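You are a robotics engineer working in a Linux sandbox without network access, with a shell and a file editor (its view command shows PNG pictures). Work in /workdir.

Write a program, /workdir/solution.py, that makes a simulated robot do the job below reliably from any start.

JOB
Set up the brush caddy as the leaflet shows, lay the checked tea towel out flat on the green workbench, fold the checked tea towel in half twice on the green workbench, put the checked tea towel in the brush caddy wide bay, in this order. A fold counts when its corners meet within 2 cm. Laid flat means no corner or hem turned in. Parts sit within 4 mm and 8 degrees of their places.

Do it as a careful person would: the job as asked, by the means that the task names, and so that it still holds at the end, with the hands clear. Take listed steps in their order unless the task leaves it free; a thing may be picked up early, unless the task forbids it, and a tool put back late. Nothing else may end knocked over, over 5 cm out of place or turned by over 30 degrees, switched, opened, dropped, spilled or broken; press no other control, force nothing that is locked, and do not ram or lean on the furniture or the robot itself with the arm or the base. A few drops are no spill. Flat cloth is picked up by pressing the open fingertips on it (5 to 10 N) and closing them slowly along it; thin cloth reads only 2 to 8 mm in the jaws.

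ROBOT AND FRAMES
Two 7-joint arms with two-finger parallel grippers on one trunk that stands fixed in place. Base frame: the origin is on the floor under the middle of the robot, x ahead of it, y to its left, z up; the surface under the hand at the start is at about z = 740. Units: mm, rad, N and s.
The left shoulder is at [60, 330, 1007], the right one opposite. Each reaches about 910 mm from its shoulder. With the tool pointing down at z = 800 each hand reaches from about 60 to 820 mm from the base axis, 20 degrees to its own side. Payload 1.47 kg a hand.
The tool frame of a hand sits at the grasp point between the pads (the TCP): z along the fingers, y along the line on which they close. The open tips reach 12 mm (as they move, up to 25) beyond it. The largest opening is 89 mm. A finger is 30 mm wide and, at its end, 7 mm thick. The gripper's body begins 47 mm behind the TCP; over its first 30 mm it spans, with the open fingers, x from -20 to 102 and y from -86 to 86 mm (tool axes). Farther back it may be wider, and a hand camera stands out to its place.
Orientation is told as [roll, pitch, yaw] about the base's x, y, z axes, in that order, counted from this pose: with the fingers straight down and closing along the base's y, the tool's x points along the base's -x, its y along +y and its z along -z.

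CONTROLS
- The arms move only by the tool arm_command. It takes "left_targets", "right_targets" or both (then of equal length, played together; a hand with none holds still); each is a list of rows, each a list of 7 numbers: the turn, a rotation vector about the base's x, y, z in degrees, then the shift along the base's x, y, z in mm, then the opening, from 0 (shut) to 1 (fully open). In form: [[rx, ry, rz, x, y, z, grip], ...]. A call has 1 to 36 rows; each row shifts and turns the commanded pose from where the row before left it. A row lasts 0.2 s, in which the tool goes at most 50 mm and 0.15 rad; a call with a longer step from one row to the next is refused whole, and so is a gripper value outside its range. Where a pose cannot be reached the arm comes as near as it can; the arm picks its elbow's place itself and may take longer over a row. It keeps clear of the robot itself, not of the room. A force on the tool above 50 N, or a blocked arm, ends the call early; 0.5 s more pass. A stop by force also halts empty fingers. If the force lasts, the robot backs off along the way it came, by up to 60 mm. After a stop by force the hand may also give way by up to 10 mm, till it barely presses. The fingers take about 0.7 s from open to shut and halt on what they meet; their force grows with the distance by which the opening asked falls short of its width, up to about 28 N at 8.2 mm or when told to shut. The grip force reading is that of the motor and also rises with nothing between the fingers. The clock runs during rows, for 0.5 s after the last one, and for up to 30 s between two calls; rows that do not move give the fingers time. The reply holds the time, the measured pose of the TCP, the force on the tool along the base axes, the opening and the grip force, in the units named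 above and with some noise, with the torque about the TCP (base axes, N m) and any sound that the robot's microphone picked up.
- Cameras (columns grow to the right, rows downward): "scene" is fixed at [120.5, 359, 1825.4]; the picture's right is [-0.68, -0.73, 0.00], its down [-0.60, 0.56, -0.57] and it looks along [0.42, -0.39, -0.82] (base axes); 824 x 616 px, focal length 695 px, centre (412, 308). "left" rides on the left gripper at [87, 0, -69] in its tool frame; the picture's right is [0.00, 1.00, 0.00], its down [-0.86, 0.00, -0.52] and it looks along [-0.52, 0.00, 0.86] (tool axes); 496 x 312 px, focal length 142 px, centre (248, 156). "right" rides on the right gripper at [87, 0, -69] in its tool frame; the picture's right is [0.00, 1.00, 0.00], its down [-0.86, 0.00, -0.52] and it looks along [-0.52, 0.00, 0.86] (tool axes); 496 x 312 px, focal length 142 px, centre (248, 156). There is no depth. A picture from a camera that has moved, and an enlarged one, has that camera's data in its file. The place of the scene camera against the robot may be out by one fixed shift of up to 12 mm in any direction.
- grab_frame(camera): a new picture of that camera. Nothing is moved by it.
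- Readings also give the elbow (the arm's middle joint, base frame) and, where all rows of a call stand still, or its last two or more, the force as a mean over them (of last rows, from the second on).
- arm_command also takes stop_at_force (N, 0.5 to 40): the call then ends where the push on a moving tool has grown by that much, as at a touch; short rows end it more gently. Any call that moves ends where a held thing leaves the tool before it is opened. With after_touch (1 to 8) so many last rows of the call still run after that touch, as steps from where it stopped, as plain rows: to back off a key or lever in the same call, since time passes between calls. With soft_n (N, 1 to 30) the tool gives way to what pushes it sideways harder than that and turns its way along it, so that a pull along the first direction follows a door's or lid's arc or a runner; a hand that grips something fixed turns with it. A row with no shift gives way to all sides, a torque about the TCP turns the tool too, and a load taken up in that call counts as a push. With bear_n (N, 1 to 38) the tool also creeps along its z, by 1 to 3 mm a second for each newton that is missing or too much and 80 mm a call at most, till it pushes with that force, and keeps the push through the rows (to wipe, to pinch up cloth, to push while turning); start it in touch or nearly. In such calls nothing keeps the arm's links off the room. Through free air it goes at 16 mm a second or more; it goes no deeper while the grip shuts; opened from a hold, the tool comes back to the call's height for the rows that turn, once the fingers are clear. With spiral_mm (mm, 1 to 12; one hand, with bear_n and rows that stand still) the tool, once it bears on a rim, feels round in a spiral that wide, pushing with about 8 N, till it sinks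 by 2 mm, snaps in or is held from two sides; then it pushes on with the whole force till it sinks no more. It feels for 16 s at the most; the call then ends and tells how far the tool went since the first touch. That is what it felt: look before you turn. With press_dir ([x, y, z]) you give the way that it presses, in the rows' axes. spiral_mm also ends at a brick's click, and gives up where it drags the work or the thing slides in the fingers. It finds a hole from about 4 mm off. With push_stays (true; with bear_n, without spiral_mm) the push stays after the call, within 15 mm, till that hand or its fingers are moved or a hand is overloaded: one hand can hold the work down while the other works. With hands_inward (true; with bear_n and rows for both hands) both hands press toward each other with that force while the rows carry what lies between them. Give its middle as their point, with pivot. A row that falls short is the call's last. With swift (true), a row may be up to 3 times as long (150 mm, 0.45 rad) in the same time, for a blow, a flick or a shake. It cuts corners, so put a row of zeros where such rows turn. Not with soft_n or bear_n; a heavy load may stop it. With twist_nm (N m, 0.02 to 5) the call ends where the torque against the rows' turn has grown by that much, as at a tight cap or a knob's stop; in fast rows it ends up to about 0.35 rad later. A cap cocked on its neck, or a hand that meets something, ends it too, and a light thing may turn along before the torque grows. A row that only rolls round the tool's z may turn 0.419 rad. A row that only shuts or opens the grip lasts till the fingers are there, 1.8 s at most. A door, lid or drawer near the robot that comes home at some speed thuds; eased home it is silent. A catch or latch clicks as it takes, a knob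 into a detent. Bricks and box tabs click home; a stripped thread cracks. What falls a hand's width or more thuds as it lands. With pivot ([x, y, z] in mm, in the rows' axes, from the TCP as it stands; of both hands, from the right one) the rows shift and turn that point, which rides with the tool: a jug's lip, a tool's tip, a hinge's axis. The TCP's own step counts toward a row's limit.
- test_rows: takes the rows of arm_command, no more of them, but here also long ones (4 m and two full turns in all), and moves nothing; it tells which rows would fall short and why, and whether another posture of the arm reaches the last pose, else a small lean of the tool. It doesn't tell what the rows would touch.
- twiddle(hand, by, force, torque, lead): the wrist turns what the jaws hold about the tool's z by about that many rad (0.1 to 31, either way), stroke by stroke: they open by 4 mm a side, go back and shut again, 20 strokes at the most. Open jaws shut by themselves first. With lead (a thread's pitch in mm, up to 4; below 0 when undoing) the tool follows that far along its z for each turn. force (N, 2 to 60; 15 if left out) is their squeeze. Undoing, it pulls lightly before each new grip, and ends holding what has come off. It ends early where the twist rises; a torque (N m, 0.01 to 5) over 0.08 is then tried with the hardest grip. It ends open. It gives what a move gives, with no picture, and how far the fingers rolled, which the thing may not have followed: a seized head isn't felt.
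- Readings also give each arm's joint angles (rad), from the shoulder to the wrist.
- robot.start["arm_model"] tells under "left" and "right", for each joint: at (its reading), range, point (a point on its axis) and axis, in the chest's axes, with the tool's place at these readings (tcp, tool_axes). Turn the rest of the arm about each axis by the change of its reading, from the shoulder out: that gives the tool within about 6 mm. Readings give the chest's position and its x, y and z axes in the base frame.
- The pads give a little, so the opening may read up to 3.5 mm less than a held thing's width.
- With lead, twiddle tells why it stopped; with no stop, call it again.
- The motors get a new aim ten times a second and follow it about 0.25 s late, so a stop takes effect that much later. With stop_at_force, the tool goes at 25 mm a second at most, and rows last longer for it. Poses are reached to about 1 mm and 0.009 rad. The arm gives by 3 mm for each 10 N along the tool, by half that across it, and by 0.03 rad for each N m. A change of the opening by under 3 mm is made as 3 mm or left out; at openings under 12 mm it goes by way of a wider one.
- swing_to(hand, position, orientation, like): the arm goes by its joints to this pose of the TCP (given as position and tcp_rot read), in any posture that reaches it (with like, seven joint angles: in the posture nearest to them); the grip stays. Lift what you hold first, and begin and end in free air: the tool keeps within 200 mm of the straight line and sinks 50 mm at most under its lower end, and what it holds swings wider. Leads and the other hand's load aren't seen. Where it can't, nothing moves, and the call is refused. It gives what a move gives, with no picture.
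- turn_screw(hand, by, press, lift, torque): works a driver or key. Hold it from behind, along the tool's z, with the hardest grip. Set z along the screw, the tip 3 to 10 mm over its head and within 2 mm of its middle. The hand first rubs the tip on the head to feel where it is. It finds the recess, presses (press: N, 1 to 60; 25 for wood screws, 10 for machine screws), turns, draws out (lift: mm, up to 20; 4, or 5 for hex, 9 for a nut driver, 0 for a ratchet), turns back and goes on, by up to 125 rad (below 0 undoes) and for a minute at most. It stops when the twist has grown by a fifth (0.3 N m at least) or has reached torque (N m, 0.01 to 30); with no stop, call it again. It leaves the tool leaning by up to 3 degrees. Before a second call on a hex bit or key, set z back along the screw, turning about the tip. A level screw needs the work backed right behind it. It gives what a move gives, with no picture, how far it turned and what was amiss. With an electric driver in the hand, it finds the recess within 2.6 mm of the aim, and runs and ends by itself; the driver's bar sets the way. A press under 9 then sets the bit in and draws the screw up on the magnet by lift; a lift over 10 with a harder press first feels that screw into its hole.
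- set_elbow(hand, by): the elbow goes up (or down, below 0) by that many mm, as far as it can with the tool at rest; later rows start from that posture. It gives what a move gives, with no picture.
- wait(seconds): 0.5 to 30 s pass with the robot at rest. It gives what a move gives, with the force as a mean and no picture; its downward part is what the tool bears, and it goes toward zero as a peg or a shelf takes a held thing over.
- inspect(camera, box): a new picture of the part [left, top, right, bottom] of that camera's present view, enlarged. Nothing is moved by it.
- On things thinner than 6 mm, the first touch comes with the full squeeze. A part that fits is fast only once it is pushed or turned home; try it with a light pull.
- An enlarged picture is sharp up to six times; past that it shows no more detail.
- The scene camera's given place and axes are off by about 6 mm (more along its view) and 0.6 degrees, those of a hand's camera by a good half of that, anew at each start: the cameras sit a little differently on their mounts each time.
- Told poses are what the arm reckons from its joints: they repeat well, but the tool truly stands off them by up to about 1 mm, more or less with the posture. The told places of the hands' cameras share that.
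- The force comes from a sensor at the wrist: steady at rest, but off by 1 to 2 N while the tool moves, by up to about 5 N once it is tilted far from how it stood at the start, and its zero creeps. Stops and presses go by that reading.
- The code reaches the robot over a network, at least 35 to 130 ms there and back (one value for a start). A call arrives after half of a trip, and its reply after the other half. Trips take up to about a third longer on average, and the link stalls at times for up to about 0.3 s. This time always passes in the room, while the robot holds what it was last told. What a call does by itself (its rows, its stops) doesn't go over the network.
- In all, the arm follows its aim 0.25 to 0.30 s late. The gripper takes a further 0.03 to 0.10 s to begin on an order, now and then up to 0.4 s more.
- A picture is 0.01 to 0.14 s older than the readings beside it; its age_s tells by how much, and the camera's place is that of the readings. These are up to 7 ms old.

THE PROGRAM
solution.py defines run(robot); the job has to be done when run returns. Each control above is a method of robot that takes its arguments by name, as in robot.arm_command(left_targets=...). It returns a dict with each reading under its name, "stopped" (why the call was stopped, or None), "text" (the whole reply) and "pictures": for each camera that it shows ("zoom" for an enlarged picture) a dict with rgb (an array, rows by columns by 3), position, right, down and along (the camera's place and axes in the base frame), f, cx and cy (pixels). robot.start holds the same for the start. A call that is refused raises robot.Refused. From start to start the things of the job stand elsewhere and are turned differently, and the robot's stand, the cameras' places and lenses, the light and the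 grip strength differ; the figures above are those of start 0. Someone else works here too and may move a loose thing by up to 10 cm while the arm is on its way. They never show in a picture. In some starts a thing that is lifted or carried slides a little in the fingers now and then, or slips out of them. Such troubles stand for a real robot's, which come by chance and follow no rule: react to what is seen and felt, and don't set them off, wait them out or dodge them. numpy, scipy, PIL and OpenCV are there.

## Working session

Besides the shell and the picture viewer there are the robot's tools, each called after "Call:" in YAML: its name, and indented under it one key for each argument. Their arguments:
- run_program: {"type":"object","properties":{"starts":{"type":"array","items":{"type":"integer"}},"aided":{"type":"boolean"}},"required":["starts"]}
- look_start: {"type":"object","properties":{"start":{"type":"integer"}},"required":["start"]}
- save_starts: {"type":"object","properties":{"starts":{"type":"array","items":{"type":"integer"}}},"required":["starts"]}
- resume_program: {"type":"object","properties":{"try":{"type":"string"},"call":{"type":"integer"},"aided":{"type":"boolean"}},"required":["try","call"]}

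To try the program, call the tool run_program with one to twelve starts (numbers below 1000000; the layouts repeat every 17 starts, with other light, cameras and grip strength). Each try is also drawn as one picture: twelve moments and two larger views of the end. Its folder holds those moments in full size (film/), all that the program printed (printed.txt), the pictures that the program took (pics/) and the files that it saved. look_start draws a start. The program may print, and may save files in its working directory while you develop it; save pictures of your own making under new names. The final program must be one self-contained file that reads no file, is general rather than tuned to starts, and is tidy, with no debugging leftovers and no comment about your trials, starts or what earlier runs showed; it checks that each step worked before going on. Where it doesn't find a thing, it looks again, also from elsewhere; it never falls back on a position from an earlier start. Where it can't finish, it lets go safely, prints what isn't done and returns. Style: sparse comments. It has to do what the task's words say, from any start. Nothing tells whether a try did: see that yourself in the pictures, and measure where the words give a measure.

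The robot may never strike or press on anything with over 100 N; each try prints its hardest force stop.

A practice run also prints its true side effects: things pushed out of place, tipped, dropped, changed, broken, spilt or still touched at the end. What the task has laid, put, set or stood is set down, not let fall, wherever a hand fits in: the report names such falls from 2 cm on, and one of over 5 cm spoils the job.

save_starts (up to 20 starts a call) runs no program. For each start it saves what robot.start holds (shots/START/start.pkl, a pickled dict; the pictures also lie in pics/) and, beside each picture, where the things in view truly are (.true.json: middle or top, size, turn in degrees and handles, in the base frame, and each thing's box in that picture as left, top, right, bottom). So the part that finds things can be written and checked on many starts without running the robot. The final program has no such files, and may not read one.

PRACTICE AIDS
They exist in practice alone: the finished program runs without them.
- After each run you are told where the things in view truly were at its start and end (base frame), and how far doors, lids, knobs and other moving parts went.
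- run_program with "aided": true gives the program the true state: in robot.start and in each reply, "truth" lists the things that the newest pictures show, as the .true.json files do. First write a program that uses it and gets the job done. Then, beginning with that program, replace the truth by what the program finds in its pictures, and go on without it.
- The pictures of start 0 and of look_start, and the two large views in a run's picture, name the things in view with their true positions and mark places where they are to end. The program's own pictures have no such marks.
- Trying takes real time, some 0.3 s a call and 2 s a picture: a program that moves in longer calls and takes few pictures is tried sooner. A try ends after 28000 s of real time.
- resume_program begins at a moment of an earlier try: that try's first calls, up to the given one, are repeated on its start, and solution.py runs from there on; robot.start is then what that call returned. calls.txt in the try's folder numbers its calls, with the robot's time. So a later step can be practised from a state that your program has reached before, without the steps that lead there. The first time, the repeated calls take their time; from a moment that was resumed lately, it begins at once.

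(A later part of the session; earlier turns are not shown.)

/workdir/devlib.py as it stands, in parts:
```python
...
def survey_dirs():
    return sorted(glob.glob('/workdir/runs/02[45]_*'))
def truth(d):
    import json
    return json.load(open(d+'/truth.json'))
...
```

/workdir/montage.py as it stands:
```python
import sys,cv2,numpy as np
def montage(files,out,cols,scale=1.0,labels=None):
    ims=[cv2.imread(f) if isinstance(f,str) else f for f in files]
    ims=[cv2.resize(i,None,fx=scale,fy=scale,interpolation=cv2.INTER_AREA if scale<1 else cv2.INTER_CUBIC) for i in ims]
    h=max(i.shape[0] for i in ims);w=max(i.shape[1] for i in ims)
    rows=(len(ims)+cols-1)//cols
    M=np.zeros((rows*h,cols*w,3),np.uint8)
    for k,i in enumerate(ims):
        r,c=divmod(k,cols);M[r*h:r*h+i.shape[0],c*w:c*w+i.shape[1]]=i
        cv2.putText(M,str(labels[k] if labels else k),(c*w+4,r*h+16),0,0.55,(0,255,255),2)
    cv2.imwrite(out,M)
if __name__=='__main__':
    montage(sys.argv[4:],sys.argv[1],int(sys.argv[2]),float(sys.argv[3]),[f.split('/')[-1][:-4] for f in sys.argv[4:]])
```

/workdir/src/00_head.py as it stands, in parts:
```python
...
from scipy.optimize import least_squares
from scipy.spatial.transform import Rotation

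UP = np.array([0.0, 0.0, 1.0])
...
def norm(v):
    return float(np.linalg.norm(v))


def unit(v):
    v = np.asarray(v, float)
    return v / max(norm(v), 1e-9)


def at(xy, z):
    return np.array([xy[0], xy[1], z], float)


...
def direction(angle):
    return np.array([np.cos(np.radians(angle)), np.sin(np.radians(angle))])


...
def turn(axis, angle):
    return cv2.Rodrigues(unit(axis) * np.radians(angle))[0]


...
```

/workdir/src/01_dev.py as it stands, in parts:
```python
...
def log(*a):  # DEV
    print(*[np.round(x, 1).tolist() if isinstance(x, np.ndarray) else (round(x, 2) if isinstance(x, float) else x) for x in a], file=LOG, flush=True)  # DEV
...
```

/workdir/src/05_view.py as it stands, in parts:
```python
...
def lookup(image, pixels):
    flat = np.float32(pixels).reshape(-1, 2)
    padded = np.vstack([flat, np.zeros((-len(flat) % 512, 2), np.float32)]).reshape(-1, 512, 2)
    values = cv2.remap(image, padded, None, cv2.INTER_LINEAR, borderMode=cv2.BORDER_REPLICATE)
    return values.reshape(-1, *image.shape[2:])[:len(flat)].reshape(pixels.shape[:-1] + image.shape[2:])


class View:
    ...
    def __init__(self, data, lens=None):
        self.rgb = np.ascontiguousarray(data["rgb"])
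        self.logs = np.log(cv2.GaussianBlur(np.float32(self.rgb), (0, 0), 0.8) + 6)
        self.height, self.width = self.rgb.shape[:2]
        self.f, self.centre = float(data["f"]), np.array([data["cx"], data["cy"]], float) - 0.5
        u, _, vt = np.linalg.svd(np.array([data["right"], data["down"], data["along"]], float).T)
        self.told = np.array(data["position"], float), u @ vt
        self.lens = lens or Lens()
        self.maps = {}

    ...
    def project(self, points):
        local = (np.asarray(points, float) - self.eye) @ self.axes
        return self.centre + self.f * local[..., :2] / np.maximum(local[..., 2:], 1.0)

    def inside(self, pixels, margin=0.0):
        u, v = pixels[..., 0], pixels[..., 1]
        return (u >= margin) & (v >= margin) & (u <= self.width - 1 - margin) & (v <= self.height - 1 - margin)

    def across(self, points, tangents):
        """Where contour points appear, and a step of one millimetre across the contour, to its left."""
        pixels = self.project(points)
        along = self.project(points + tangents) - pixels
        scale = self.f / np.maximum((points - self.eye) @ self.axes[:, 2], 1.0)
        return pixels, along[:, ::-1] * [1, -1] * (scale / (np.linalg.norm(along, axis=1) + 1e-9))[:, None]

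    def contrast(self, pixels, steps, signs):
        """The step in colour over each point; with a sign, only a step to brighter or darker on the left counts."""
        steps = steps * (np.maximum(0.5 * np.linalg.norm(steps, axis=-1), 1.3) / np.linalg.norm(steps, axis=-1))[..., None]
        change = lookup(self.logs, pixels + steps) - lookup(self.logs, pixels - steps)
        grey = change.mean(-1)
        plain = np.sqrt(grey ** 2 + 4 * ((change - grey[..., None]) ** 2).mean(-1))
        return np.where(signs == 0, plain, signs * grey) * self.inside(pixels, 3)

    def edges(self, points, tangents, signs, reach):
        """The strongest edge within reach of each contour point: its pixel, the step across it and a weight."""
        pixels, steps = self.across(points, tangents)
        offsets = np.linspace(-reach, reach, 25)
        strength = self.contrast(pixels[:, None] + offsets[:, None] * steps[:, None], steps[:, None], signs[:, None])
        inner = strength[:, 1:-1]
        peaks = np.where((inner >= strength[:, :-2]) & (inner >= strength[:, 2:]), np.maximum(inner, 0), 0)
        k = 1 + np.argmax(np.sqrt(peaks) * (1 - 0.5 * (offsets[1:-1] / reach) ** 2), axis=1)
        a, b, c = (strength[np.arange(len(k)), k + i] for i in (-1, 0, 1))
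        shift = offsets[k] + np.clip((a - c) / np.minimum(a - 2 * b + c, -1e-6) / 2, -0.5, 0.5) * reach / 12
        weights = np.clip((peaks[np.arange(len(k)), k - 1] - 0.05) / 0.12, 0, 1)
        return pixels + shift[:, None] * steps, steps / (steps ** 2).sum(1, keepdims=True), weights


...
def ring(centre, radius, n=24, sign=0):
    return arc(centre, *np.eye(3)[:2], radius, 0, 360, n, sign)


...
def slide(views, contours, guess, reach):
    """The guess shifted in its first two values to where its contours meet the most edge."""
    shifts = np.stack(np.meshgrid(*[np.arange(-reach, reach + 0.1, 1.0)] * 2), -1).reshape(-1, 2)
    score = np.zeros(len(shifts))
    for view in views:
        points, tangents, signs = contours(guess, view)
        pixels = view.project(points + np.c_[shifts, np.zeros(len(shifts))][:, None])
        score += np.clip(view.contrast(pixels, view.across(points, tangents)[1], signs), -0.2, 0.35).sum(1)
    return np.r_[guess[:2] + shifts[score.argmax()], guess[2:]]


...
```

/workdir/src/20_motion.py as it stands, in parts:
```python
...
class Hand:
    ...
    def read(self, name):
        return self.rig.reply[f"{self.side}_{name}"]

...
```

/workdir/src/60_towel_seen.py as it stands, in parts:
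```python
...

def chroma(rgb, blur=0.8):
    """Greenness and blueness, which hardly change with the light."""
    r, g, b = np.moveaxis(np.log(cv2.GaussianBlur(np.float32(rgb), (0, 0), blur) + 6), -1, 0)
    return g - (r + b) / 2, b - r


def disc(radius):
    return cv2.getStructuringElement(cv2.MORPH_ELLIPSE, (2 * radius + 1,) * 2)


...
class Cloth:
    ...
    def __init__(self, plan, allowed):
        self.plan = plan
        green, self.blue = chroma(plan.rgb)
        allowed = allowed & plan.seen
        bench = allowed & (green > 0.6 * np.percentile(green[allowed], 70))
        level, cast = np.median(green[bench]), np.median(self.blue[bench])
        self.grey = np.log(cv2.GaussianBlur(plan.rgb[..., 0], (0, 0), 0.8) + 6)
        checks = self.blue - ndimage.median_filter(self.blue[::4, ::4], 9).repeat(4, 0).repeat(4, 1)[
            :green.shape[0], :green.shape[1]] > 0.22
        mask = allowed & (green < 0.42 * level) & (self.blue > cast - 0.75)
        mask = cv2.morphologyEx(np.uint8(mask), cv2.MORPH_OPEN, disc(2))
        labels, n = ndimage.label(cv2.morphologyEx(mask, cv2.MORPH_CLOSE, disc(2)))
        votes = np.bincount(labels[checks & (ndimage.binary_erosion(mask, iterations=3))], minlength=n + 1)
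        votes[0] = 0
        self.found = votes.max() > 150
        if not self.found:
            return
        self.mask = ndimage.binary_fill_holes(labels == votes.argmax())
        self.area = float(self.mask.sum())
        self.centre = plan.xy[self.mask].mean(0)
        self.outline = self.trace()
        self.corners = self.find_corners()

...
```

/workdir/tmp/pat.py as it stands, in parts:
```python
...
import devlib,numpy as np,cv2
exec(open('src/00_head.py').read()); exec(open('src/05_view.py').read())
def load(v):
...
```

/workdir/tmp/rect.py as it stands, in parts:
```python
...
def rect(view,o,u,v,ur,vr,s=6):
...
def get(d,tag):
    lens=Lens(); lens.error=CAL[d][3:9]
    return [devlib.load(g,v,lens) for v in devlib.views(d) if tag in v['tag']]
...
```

View /workdir/tmp/a.png

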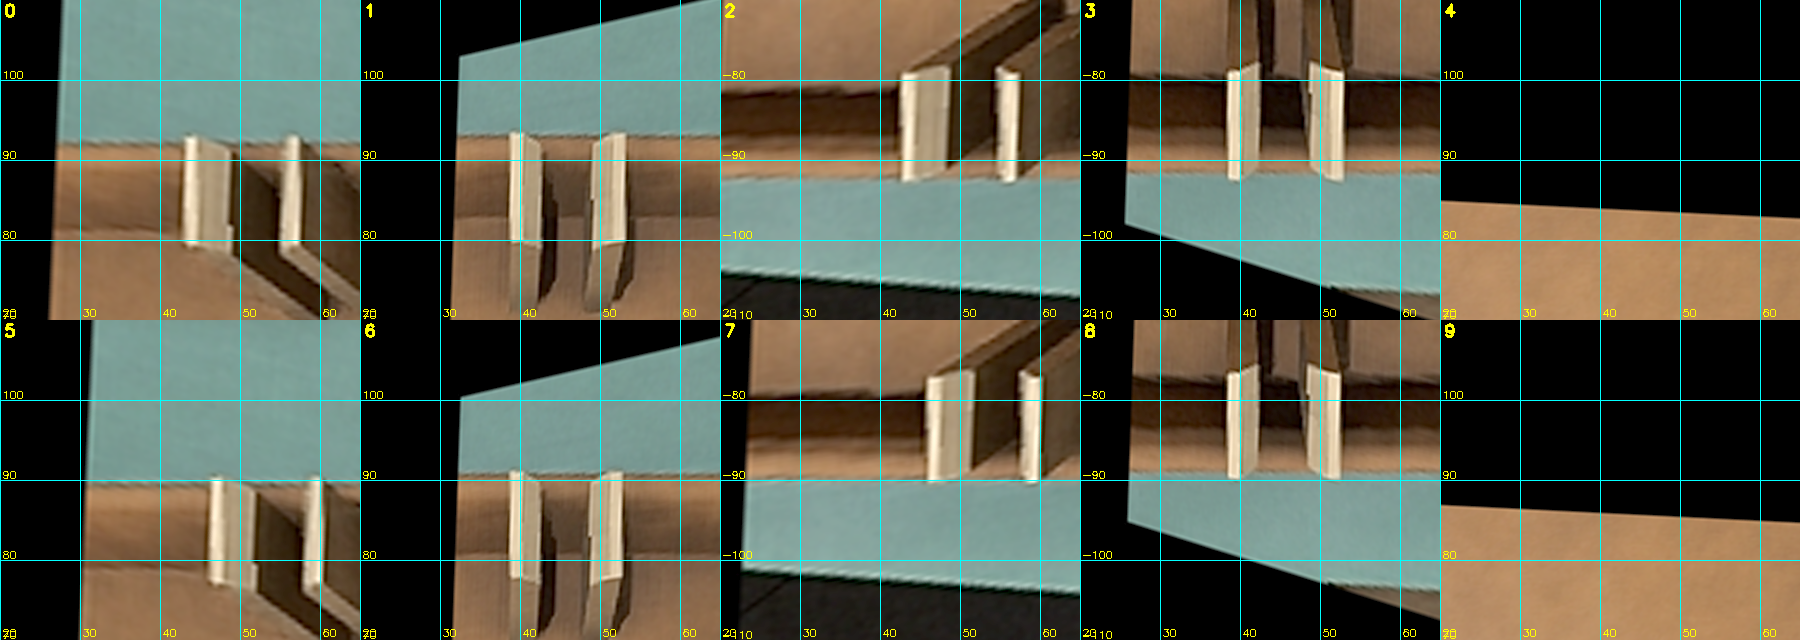

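View /workdir/tmp/b.png

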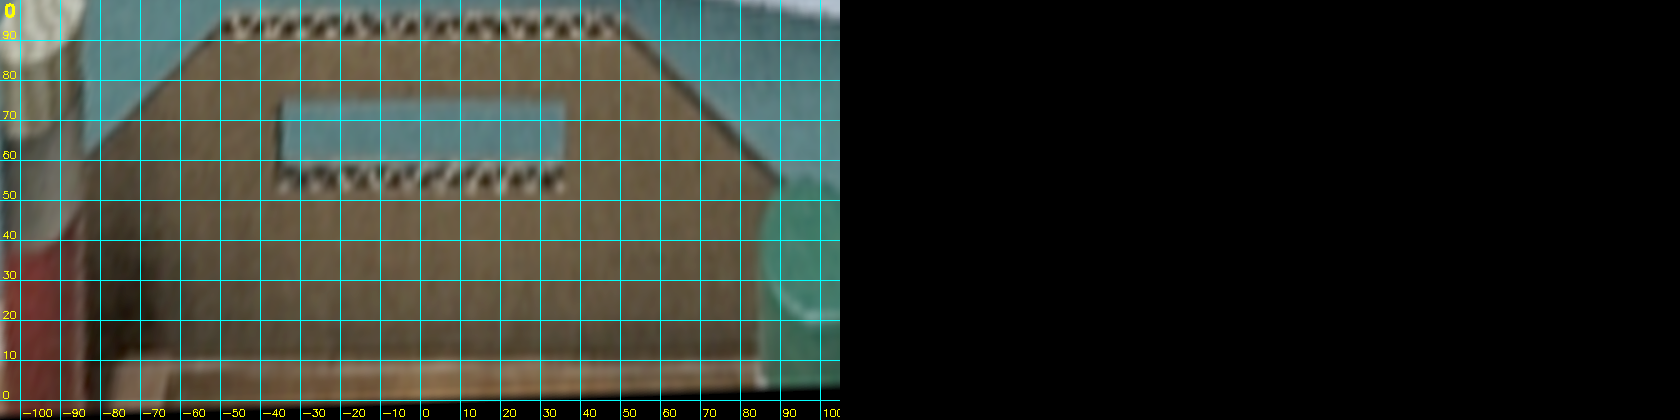

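```bash
cd /workdir; python3 - <<'E'
s=open('src/05_view.py').read()
s=s.replace("""        self.logs = np.log(cv2.GaussianBlur(np.float32(self.rgb), (0, 0), 0.8) + 6)
""","""        self.smooth = cv2.GaussianBlur(np.float32(self.rgb), (0, 0), 0.8)
        self.level = cv2.blur(self.smooth, (9, 9)) + 8
""")
s=s.replace("def contrast(self, pixels, steps, signs):","def contrast(self, pixels, steps, signs, level):")
s=s.replace("change = lookup(self.logs, pixels + steps) - lookup(self.logs, pixels - steps)","change = (lookup(self.smooth, pixels + steps) - lookup(self.smooth, pixels - steps)) / level")
s=s.replace("""steps[:, None], steps[:, None], signs[:, None])""","""steps[:, None], steps[:, None], signs[:, None],
                                 lookup(self.level, pixels)[:, None])""")
s=s.replace("""        score += np.clip(view.contrast(pixels, view.across(points, tangents)[1], signs), -0.2, 0.35).sum(1)""","""        strength = view.contrast(pixels, view.across(points, tangents)[1], signs, lookup(view.level, pixels))
        score += np.clip(strength, -0.2, 0.35).sum(1)""")
open('src/05_view.py','w').write(s)
E
python3 tmp/cal.py | tail -14 | sed -n '2~2p'
cat > tmp/col.py <<'E'
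import sys,pickle; sys.path.insert(0,'/workdir'); sys.path.insert(0,'/workdir/tmp')
from rect import *
from collections import defaultdict
S=defaultdict(list)
for d in devlib.survey_dirs():
    V=[v for v in get(d,'wideR') if v.f>200]; H=get(d,'hover')
    A=np.concatenate([np.stack(chroma(v.rgb),-1)[::4,::4].reshape(-1,2) for v in V])
    b=A[A[:,0]>0.6*np.percentile(A[:,0],70)]; cast=np.median(b,0)
    W=np.concatenate([v.rgb[::4,::4].reshape(-1,3) for v in V])
    print(d[-7:],cast.round(2))
    for v in V+H:
        G=np.dstack([*chroma(v.rgb),np.log(v.smooth.mean(-1)+6)])
        def add(k,P):
            uv=v.project(np.array(P)); ok=v.inside(uv,2)
            if ok.any(): S[k].append(np.c_[lookup(G,uv[ok])-np.r_[cast,0],np.tile(cast,(ok.sum(),1))])
        for t in devlib.truth(d):
            n=t['name']
            if 'centre' not in t or 'size' not in t: continue
            c=np.array(t['centre']); r=t['size'][0]/2; L=t['size'][2]
            if t['tilt']<5 and any(k in n for k in('tube','stick','stencil')):
                w=unit(at(v.eye-c,0)); el=norm((v.eye-c)[:2])/(v.eye-c)[2]; o=c-L/2*UP
                side=lambda a,b,r:[o+h*UP+r*(turn(UP,q)@w) for h in np.linspace(a,b,4) for q in (-30,0,30)]
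                top=lambda r:[o+L*UP+at(r*direction(q),0) for q in range(0,360,45)]
                if 'tube' in n:
                    add(n+' rim',top(13.5))
                    if el>0.25: add(n,side(35,68,15))
                if 'stick' in n:
                    add('captop',top(6))
                    if el>0.25: add('cap',side(64,76,12.5)); add('white',side(25,50,12.5))
                if 'stencil' in n:
                    add('bristle',top(4))
                    if el>0.25: add(n,side(62,80,7)); add('ferrule',side(97,108,8.5))
            elif t['tilt']>80:
                a=at(direction(t['yaw']+90),0)
                add(n+' lying',[c+a*s+r*UP for s in np.linspace(-14,14,8)])
            if n=='brush caddy':
                u=at(direction(t['yaw']),0); w=np.cross(UP,u); o=at(c,0)
                add('floor',[o+748*UP+a*u+b*w for a in(-100,-50,0) for b in(-50,0,50)]); add('strip',[o+768*UP+a*u+b*w for a in(115,135) for b in(-30,30)])
                add('bench',[o+740*UP+a*u+b*w for a in(-200,-230) for b in(-30,30)])
            if n=='brush board':
                u=at(direction(t['yaw']),0); w=np.cross(UP,u); o=at(c,0)
                add('board',[o+746*UP+a*u+b*w for a in(55,110) for b in(-52,-45)]); add('rack',[o+776*UP+a*u+14*w for a in(-100,-50)])
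            if n=='caddy handle':
                u=at(direction(t['yaw']),0); add('handle',[c+a*u for a in(-40,0,40)])
            if n=='caddy leaflet': pass
im=np.full((900,1300,3),255,np.uint8); rng=np.random.default_rng(0)
px=lambda g,b:(int(800+b*250),int(250-g*400))
for k,v in sorted(S.items()):
    v=np.concatenate(v); p=np.percentile(v[:,:3],[15,50,85],axis=0).T
    print('%-22s'%k,len(v),' | '.join(' '.join('%5.2f'%a for a in r) for r in p))
pickle.dump(dict(S),open('tmp/col.pkl','wb'))
E
python3 tmp/col.py
```

```text
start26 [0.3 0.5 0.5] [-0.04 -0.26 -0.32] [ 2.7 -1.1  1.1  0.3] 0.99
start27 [-0.3 -0.7  0.4] [-0.39  0.47  0.12] [-1.2  0.4  3.2  0.2] 0.98
start28 [0.3 0.9 0.4] [-0.22 -0.15 -0.25] [ 1.6  0.2 -8.   1.5] 0.91
start29 [ 0.4  0.4 -0.1] [-0.1   0.39  0.07] [ 5.5 -0.8 -4.9 -0. ] 0.97
start30 [-0.5  0.4  0.2] [-0.17 -0.26  0.22] [-2.3  2.1 -0.7  0.4] 0.98
start31 [0.6 0.3 0.5] [ 0.09  0.19 -0.25] [ 3.  -0.1  1.7  0.8] 0.96
start32 [ 0.2 -0.8 -0.6] [0.24 0.26 0.11] [ 1.6 -0.1 -1.4  1.2] 0.97
_start0 [0.21 0.24]
_start3 [0.23 0.3 ]
start18 [0.18 0.26]
start19 [0.16 0.2 ]
start21 [0.18 0.37]
start22 [0.2  0.24]
start24 [0.21 0.31]
start26 [0.22 0.23]
start27 [0.22 0.23]
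start28 [0.17 0.37]
start29 [0.22 0.19]
start30 [0.19 0.3 ]
start31 [0.19 0.45]
start32 [0.2  0.43]
bench                  194 -0.03 -0.02 -0.00 | -0.03 -0.01  0.01 |  4.71  4.90  5.01
blue stencil brush     1239 -0.33 -0.30 -0.24 | -0.25  0.12  0.37 |  3.70  3.91  4.20
blue tube              855 -0.21 -0.15 -0.11 |  0.42  0.73  0.93 |  3.35  3.61  4.00
blue tube lying        126 -0.20 -0.17 -0.14 |  1.19  1.21  1.24 |  4.48  4.63  4.91
blue tube rim          511 -0.23 -0.20 -0.16 |  0.84  0.99  1.09 |  3.69  4.68  4.89
board                  529 -0.18 -0.16 -0.07 | -0.76 -0.51 -0.37 |  4.06  4.90  5.40
bristle                1938 -0.14 -0.12 -0.11 | -0.80 -0.66 -0.52 |  4.04  4.74  5.30
cap                    2583  0.02  0.11  0.20 | -0.52 -0.39 -0.11 |  3.46  3.77  4.09
captop                 1732  0.06  0.18  0.24 | -0.16  0.01  0.07 |  3.58  4.57  4.90
ferrule                2999 -0.17 -0.14 -0.11 | -0.81 -0.66 -0.44 |  4.02  4.29  4.56
floor                  575 -0.17 -0.16 -0.14 | -1.11 -1.07 -1.03 |  4.46  4.68  4.81
handle                 300 -0.17 -0.13 -0.10 | -1.01 -0.92 -0.72 |  3.11  3.94  4.35
paste stick lying      154 -0.21 -0.18 -0.17 | -0.37 -0.29 -0.18 |  4.72  5.47  5.56
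rack                   236 -0.25 -0.22 -0.16 | -1.06 -0.77 -0.53 |  3.82  4.68  5.07
red stencil brush      1305 -0.51 -0.44 -0.34 | -1.56 -1.40 -1.22 |  3.52  3.76  4.09
red tube               1193 -0.74 -0.69 -0.56 | -1.98 -1.81 -1.55 |  3.15  3.40  3.88
red tube lying         26 -0.77 -0.76 -0.72 | -1.78 -1.58 -1.55 |  3.68  4.64  4.68
red tube rim           823 -0.74 -0.70 -0.63 | -1.58 -1.43 -1.32 |  3.68  4.49  4.73
strip                  144 -0.15 -0.14 -0.14 | -0.65 -0.63 -0.59 |  4.99  5.26  5.36
white                  2983 -0.18 -0.16 -0.14 | -0.69 -0.55 -0.33 |  4.01  4.53  4.89
yellow stencil brush   919  0.03  0.13  0.22 | -1.67 -1.49 -1.29 |  4.12  4.29  4.47
yellow tube            1166  0.29  0.42  0.50 | -2.40 -2.17 -1.92 |  3.58  3.89  4.25
yellow tube lying      66  0.30  0.35  0.47 | -2.02 -1.57 -1.31 |  4.09  5.10  5.30
yellow tube rim        791  0.23  0.31  0.38 | -1.88 -1.61 -1.43 |  4.04  4.95  5.16
```

```bash
cd /workdir; cat > src/30_seen.py <<'E'
# ---------------------------------------------------------------- colours and searching

COLOURS = ("blue", "yellow", "red", "green", "pale", "brown", "bench")


def chroma(rgb):
    """Greenness and blueness, which hardly change with the light."""
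    r, g, b = np.moveaxis(np.log(rgb + 6), -1, 0)
    return g - (r + b) / 2, b - r


def bench_cast(views):
    green, blue = chroma(np.concatenate([view.smooth[::4, ::4] for view in views]))
    bench = (green > 0.6 * np.percentile(green, 75)) & (blue > -0.5)
    return np.array([np.median(green[bench]), np.median(blue[bench])])


def colours(view):
    """How much each pixel looks like each of COLOURS; they are judged against the colour of the bench."""
    if "colours" not in view.maps:
        g, b = (channel - cast for channel, cast in zip(chroma(view.smooth), view.lens.cast))
        warm = expit((-g - 0.08) / 0.02) * expit((g + 0.3) / 0.03)
        lush = expit((g - 0.12 * b - 0.085) / 0.02)
        view.maps["colours"] = np.float32(np.dstack([
            expit((b - 2 * g - 0.45) / 0.08),
            expit((g + 0.02) / 0.04) * expit((-b - 1.05) / 0.1),
            expit((-g - 0.33) / 0.035) * expit((-b - 0.9) / 0.1),
            lush * expit((b + 0.85) / 0.08),
            warm * expit((b + 0.88) / 0.05) * expit(-b / 0.08),
            warm * expit((-b - 0.82) / 0.05),
            (1 - lush) * expit((g + 0.085) / 0.015) * expit((0.6 - np.abs(b)) / 0.08)]))
    return view.maps["colours"]


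class Space:
    """Level sections through the room: the colours that several pictures agree on at each point."""
    STEP = 3.0

    def __init__(self, views, low, high):
        self.views, self.low, self.levels = views, np.array(low, float), {}
        self.xy = np.stack(np.meshgrid(*(np.arange(a, b, self.STEP) for a, b in zip(low, high)), indexing="ij"), -1)

    def level(self, z):
        z = round(z / 4) * 4
        if z not in self.levels:
            points = np.dstack([self.xy, np.full(self.xy.shape[:2], z)])
            total, count = np.zeros(points.shape[:2] + (len(COLOURS),), np.float32), np.zeros(points.shape[:2])
            for view in self.views:
                pixels = view.project(points)
                seen = view.inside(pixels)
                total[seen] += lookup(colours(view), pixels[seen])
                count += seen
            self.levels[z] = np.moveaxis(total / np.float32(np.maximum(count, 1.2))[..., None], -1, 0).copy()
        return self.levels[z]

    def match(self, groups, yaws, count=1, apart=20.0):
        """The best places (score, x, y, yaw) for groups of samples (colour, points); "not " turns a colour round."""
        shape = np.array(self.xy.shape[:2])
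        best, best_yaw = np.zeros(shape, np.float32), np.zeros(shape)
        for yaw in yaws:
            score = np.ones(shape, np.float32)
            for colour, points in groups:
                total = np.zeros(shape, np.float32)
                for point in np.asarray(points, float) @ turn(UP, yaw).T:
                    shift = np.round(point[:2] / self.STEP).astype(int)
                    a, b = np.maximum(shift, 0), np.maximum(np.minimum(shape + shift, shape), np.maximum(shift, 0))
                    c, d = a - shift, b - shift
                    section = self.level(point[2])[COLOURS.index(colour.split()[-1])]
                    total[c[0]:d[0], c[1]:d[1]] += section[a[0]:b[0], a[1]:b[1]]
                score *= 1 - total / len(points) if colour.startswith("not ") else total / len(points)
            best_yaw[score > best] = yaw
            best = np.maximum(best, score)
        found = []
        for _ in range(count):
            k = np.unravel_index(best.argmax(), best.shape)
            found.append((float(best[k]), *self.xy[k], best_yaw[k]))
            best[np.linalg.norm(self.xy - self.xy[k], axis=-1) < apart] = 0
        return found


def grid(us, vs, zs):
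    return np.stack(np.meshgrid(us, vs, zs), -1).reshape(-1, 3).astype(float)


def circle(radius, z, n=8):
    return ring(z * UP, radius, n)[0]


E
sed -i 's/^from scipy.spatial.transform import Rotation/from scipy.spatial.transform import Rotation\nfrom scipy.special import expit/' src/00_head.py
python3 - <<'E'
s=open('/workdir/src/60_towel_seen.py').read()
i=s.index('def chroma'); j=s.index('def disc')
s=s[:i]+s[j:]
s=s.replace("chroma(plan.rgb)","chroma(cv2.GaussianBlur(plan.rgb, (0, 0), 0.8))")
open('/workdir/src/60_towel_seen.py','w').write(s)
E
cat > tmp/cls.py <<'E'
import sys,pickle; sys.path.insert(0,'/workdir'); sys.path.insert(0,'/workdir/tmp')
from rect import *
PAL=np.float32([[255,0,0],[0,255,255],[0,0,255],[0,255,0],[255,255,255],[30,80,140],[70,70,40]])
ims=[];lab=[]
for d in devlib.survey_dirs()[2:]:
    V=[v for v in get(d,'wideR') if v.f>200]; V[0].lens.cast=bench_cast(V)
    t=[np.uint8(np.clip(colours(v)@PAL,0,255)) for v in V[4:8]]
    ims.append(np.hstack([np.vstack([t[0][:299],t[1]]),np.vstack([t[2][:299],t[3]])])); lab.append(d[-2:])
montage(ims,'tmp/a.png',3,0.6,lab)
E
python3 tmp/cls.py
```

```text
(no output)
```

View /workdir/tmp/a.png

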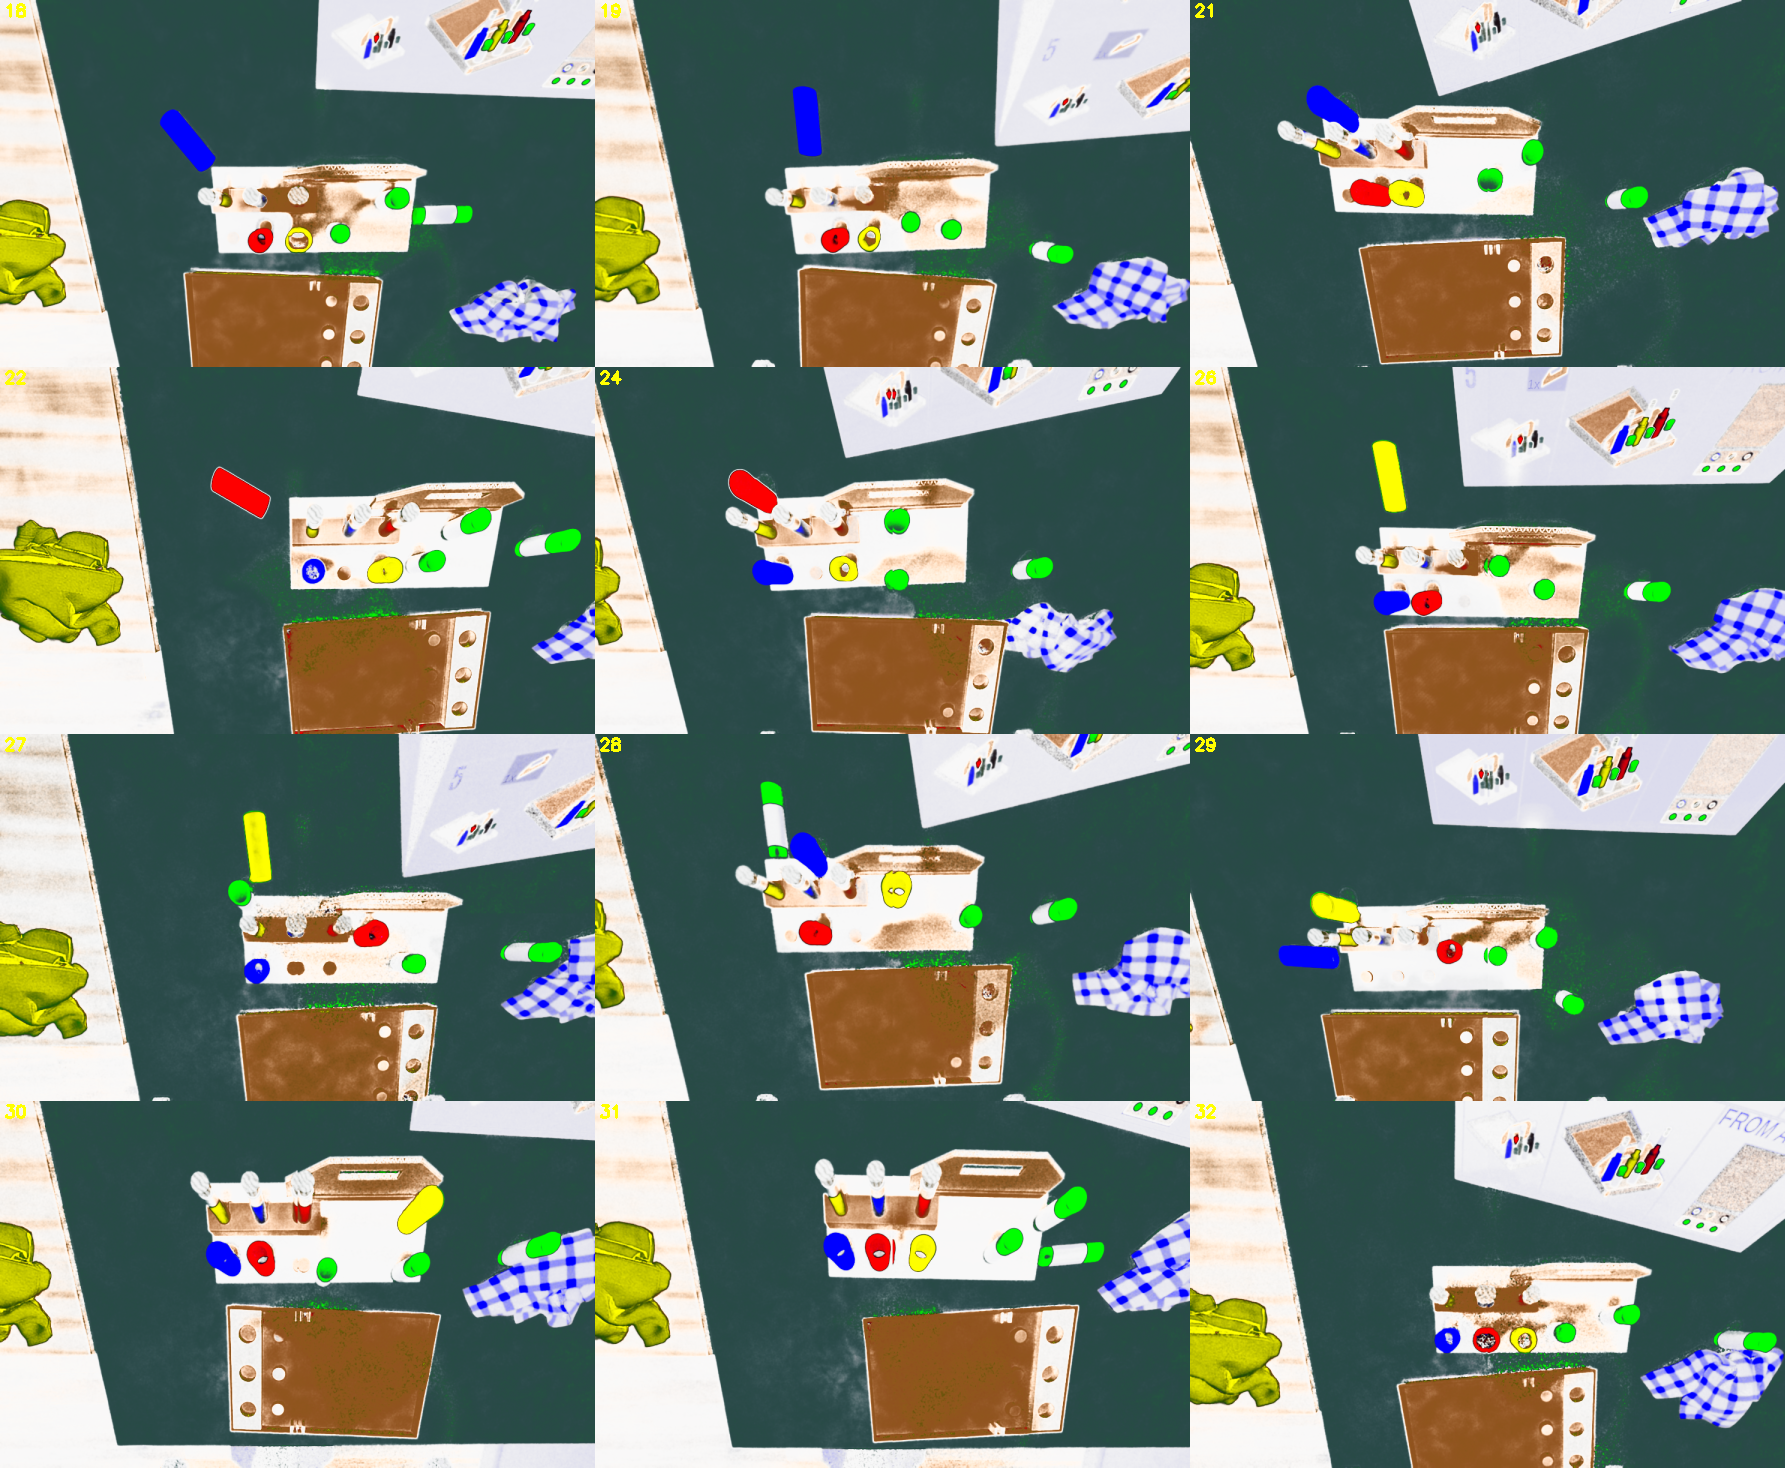

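```bash
cd /workdir; cat > tmp/r2.py <<'E'
import sys,pickle; sys.path.insert(0,'/workdir'); sys.path.insert(0,'/workdir/tmp')
from rect import *
ims=[]
for d,key,tags in (('025_start31','blue stencil',('leaf',)),('025_start31','red stencil',('leaf',)),('025_start31','yellow stencil',('leaf',)),('025_start32','yellow stencil',('leaf',)),('025_start22','yellow stencil',('wideR1','hover red tube')),('025_start30','yellow stencil',('wideR1',))):
    d='/workdir/runs/'+d; t=[t for t in devlib.truth(d) if key in t['name']][0]; c=np.array(t['centre'])
    for tag in tags:
      for w in get(d,tag):
        if w.inside(w.project(c+40*UP)):
            n=unit(at(w.eye-c,0)); ims.append(rect(w,at(c,746)+8*n,np.cross(UP,n),UP,(-22,22),(0,150),5))
for d,key in (('024_start0','paste stick 555'),('025_start31','paste stick 610 -337')):
    d='/workdir/runs/'+d; t=[t for t in devlib.truth(d) if t.get('tilt',0)>45 and 'stick' in t['name']][0]; c=np.array(t['centre']); a=at(direction(t['yaw']+90),0)
    ims.append(rect(get(d,key)[0],c+12*UP-41*a,np.cross(a,UP),a,(-22,22),(-20,130),5))
montage(ims,'tmp/a.png',10)
E
python3 tmp/r2.py
```

```text
(no output)
```

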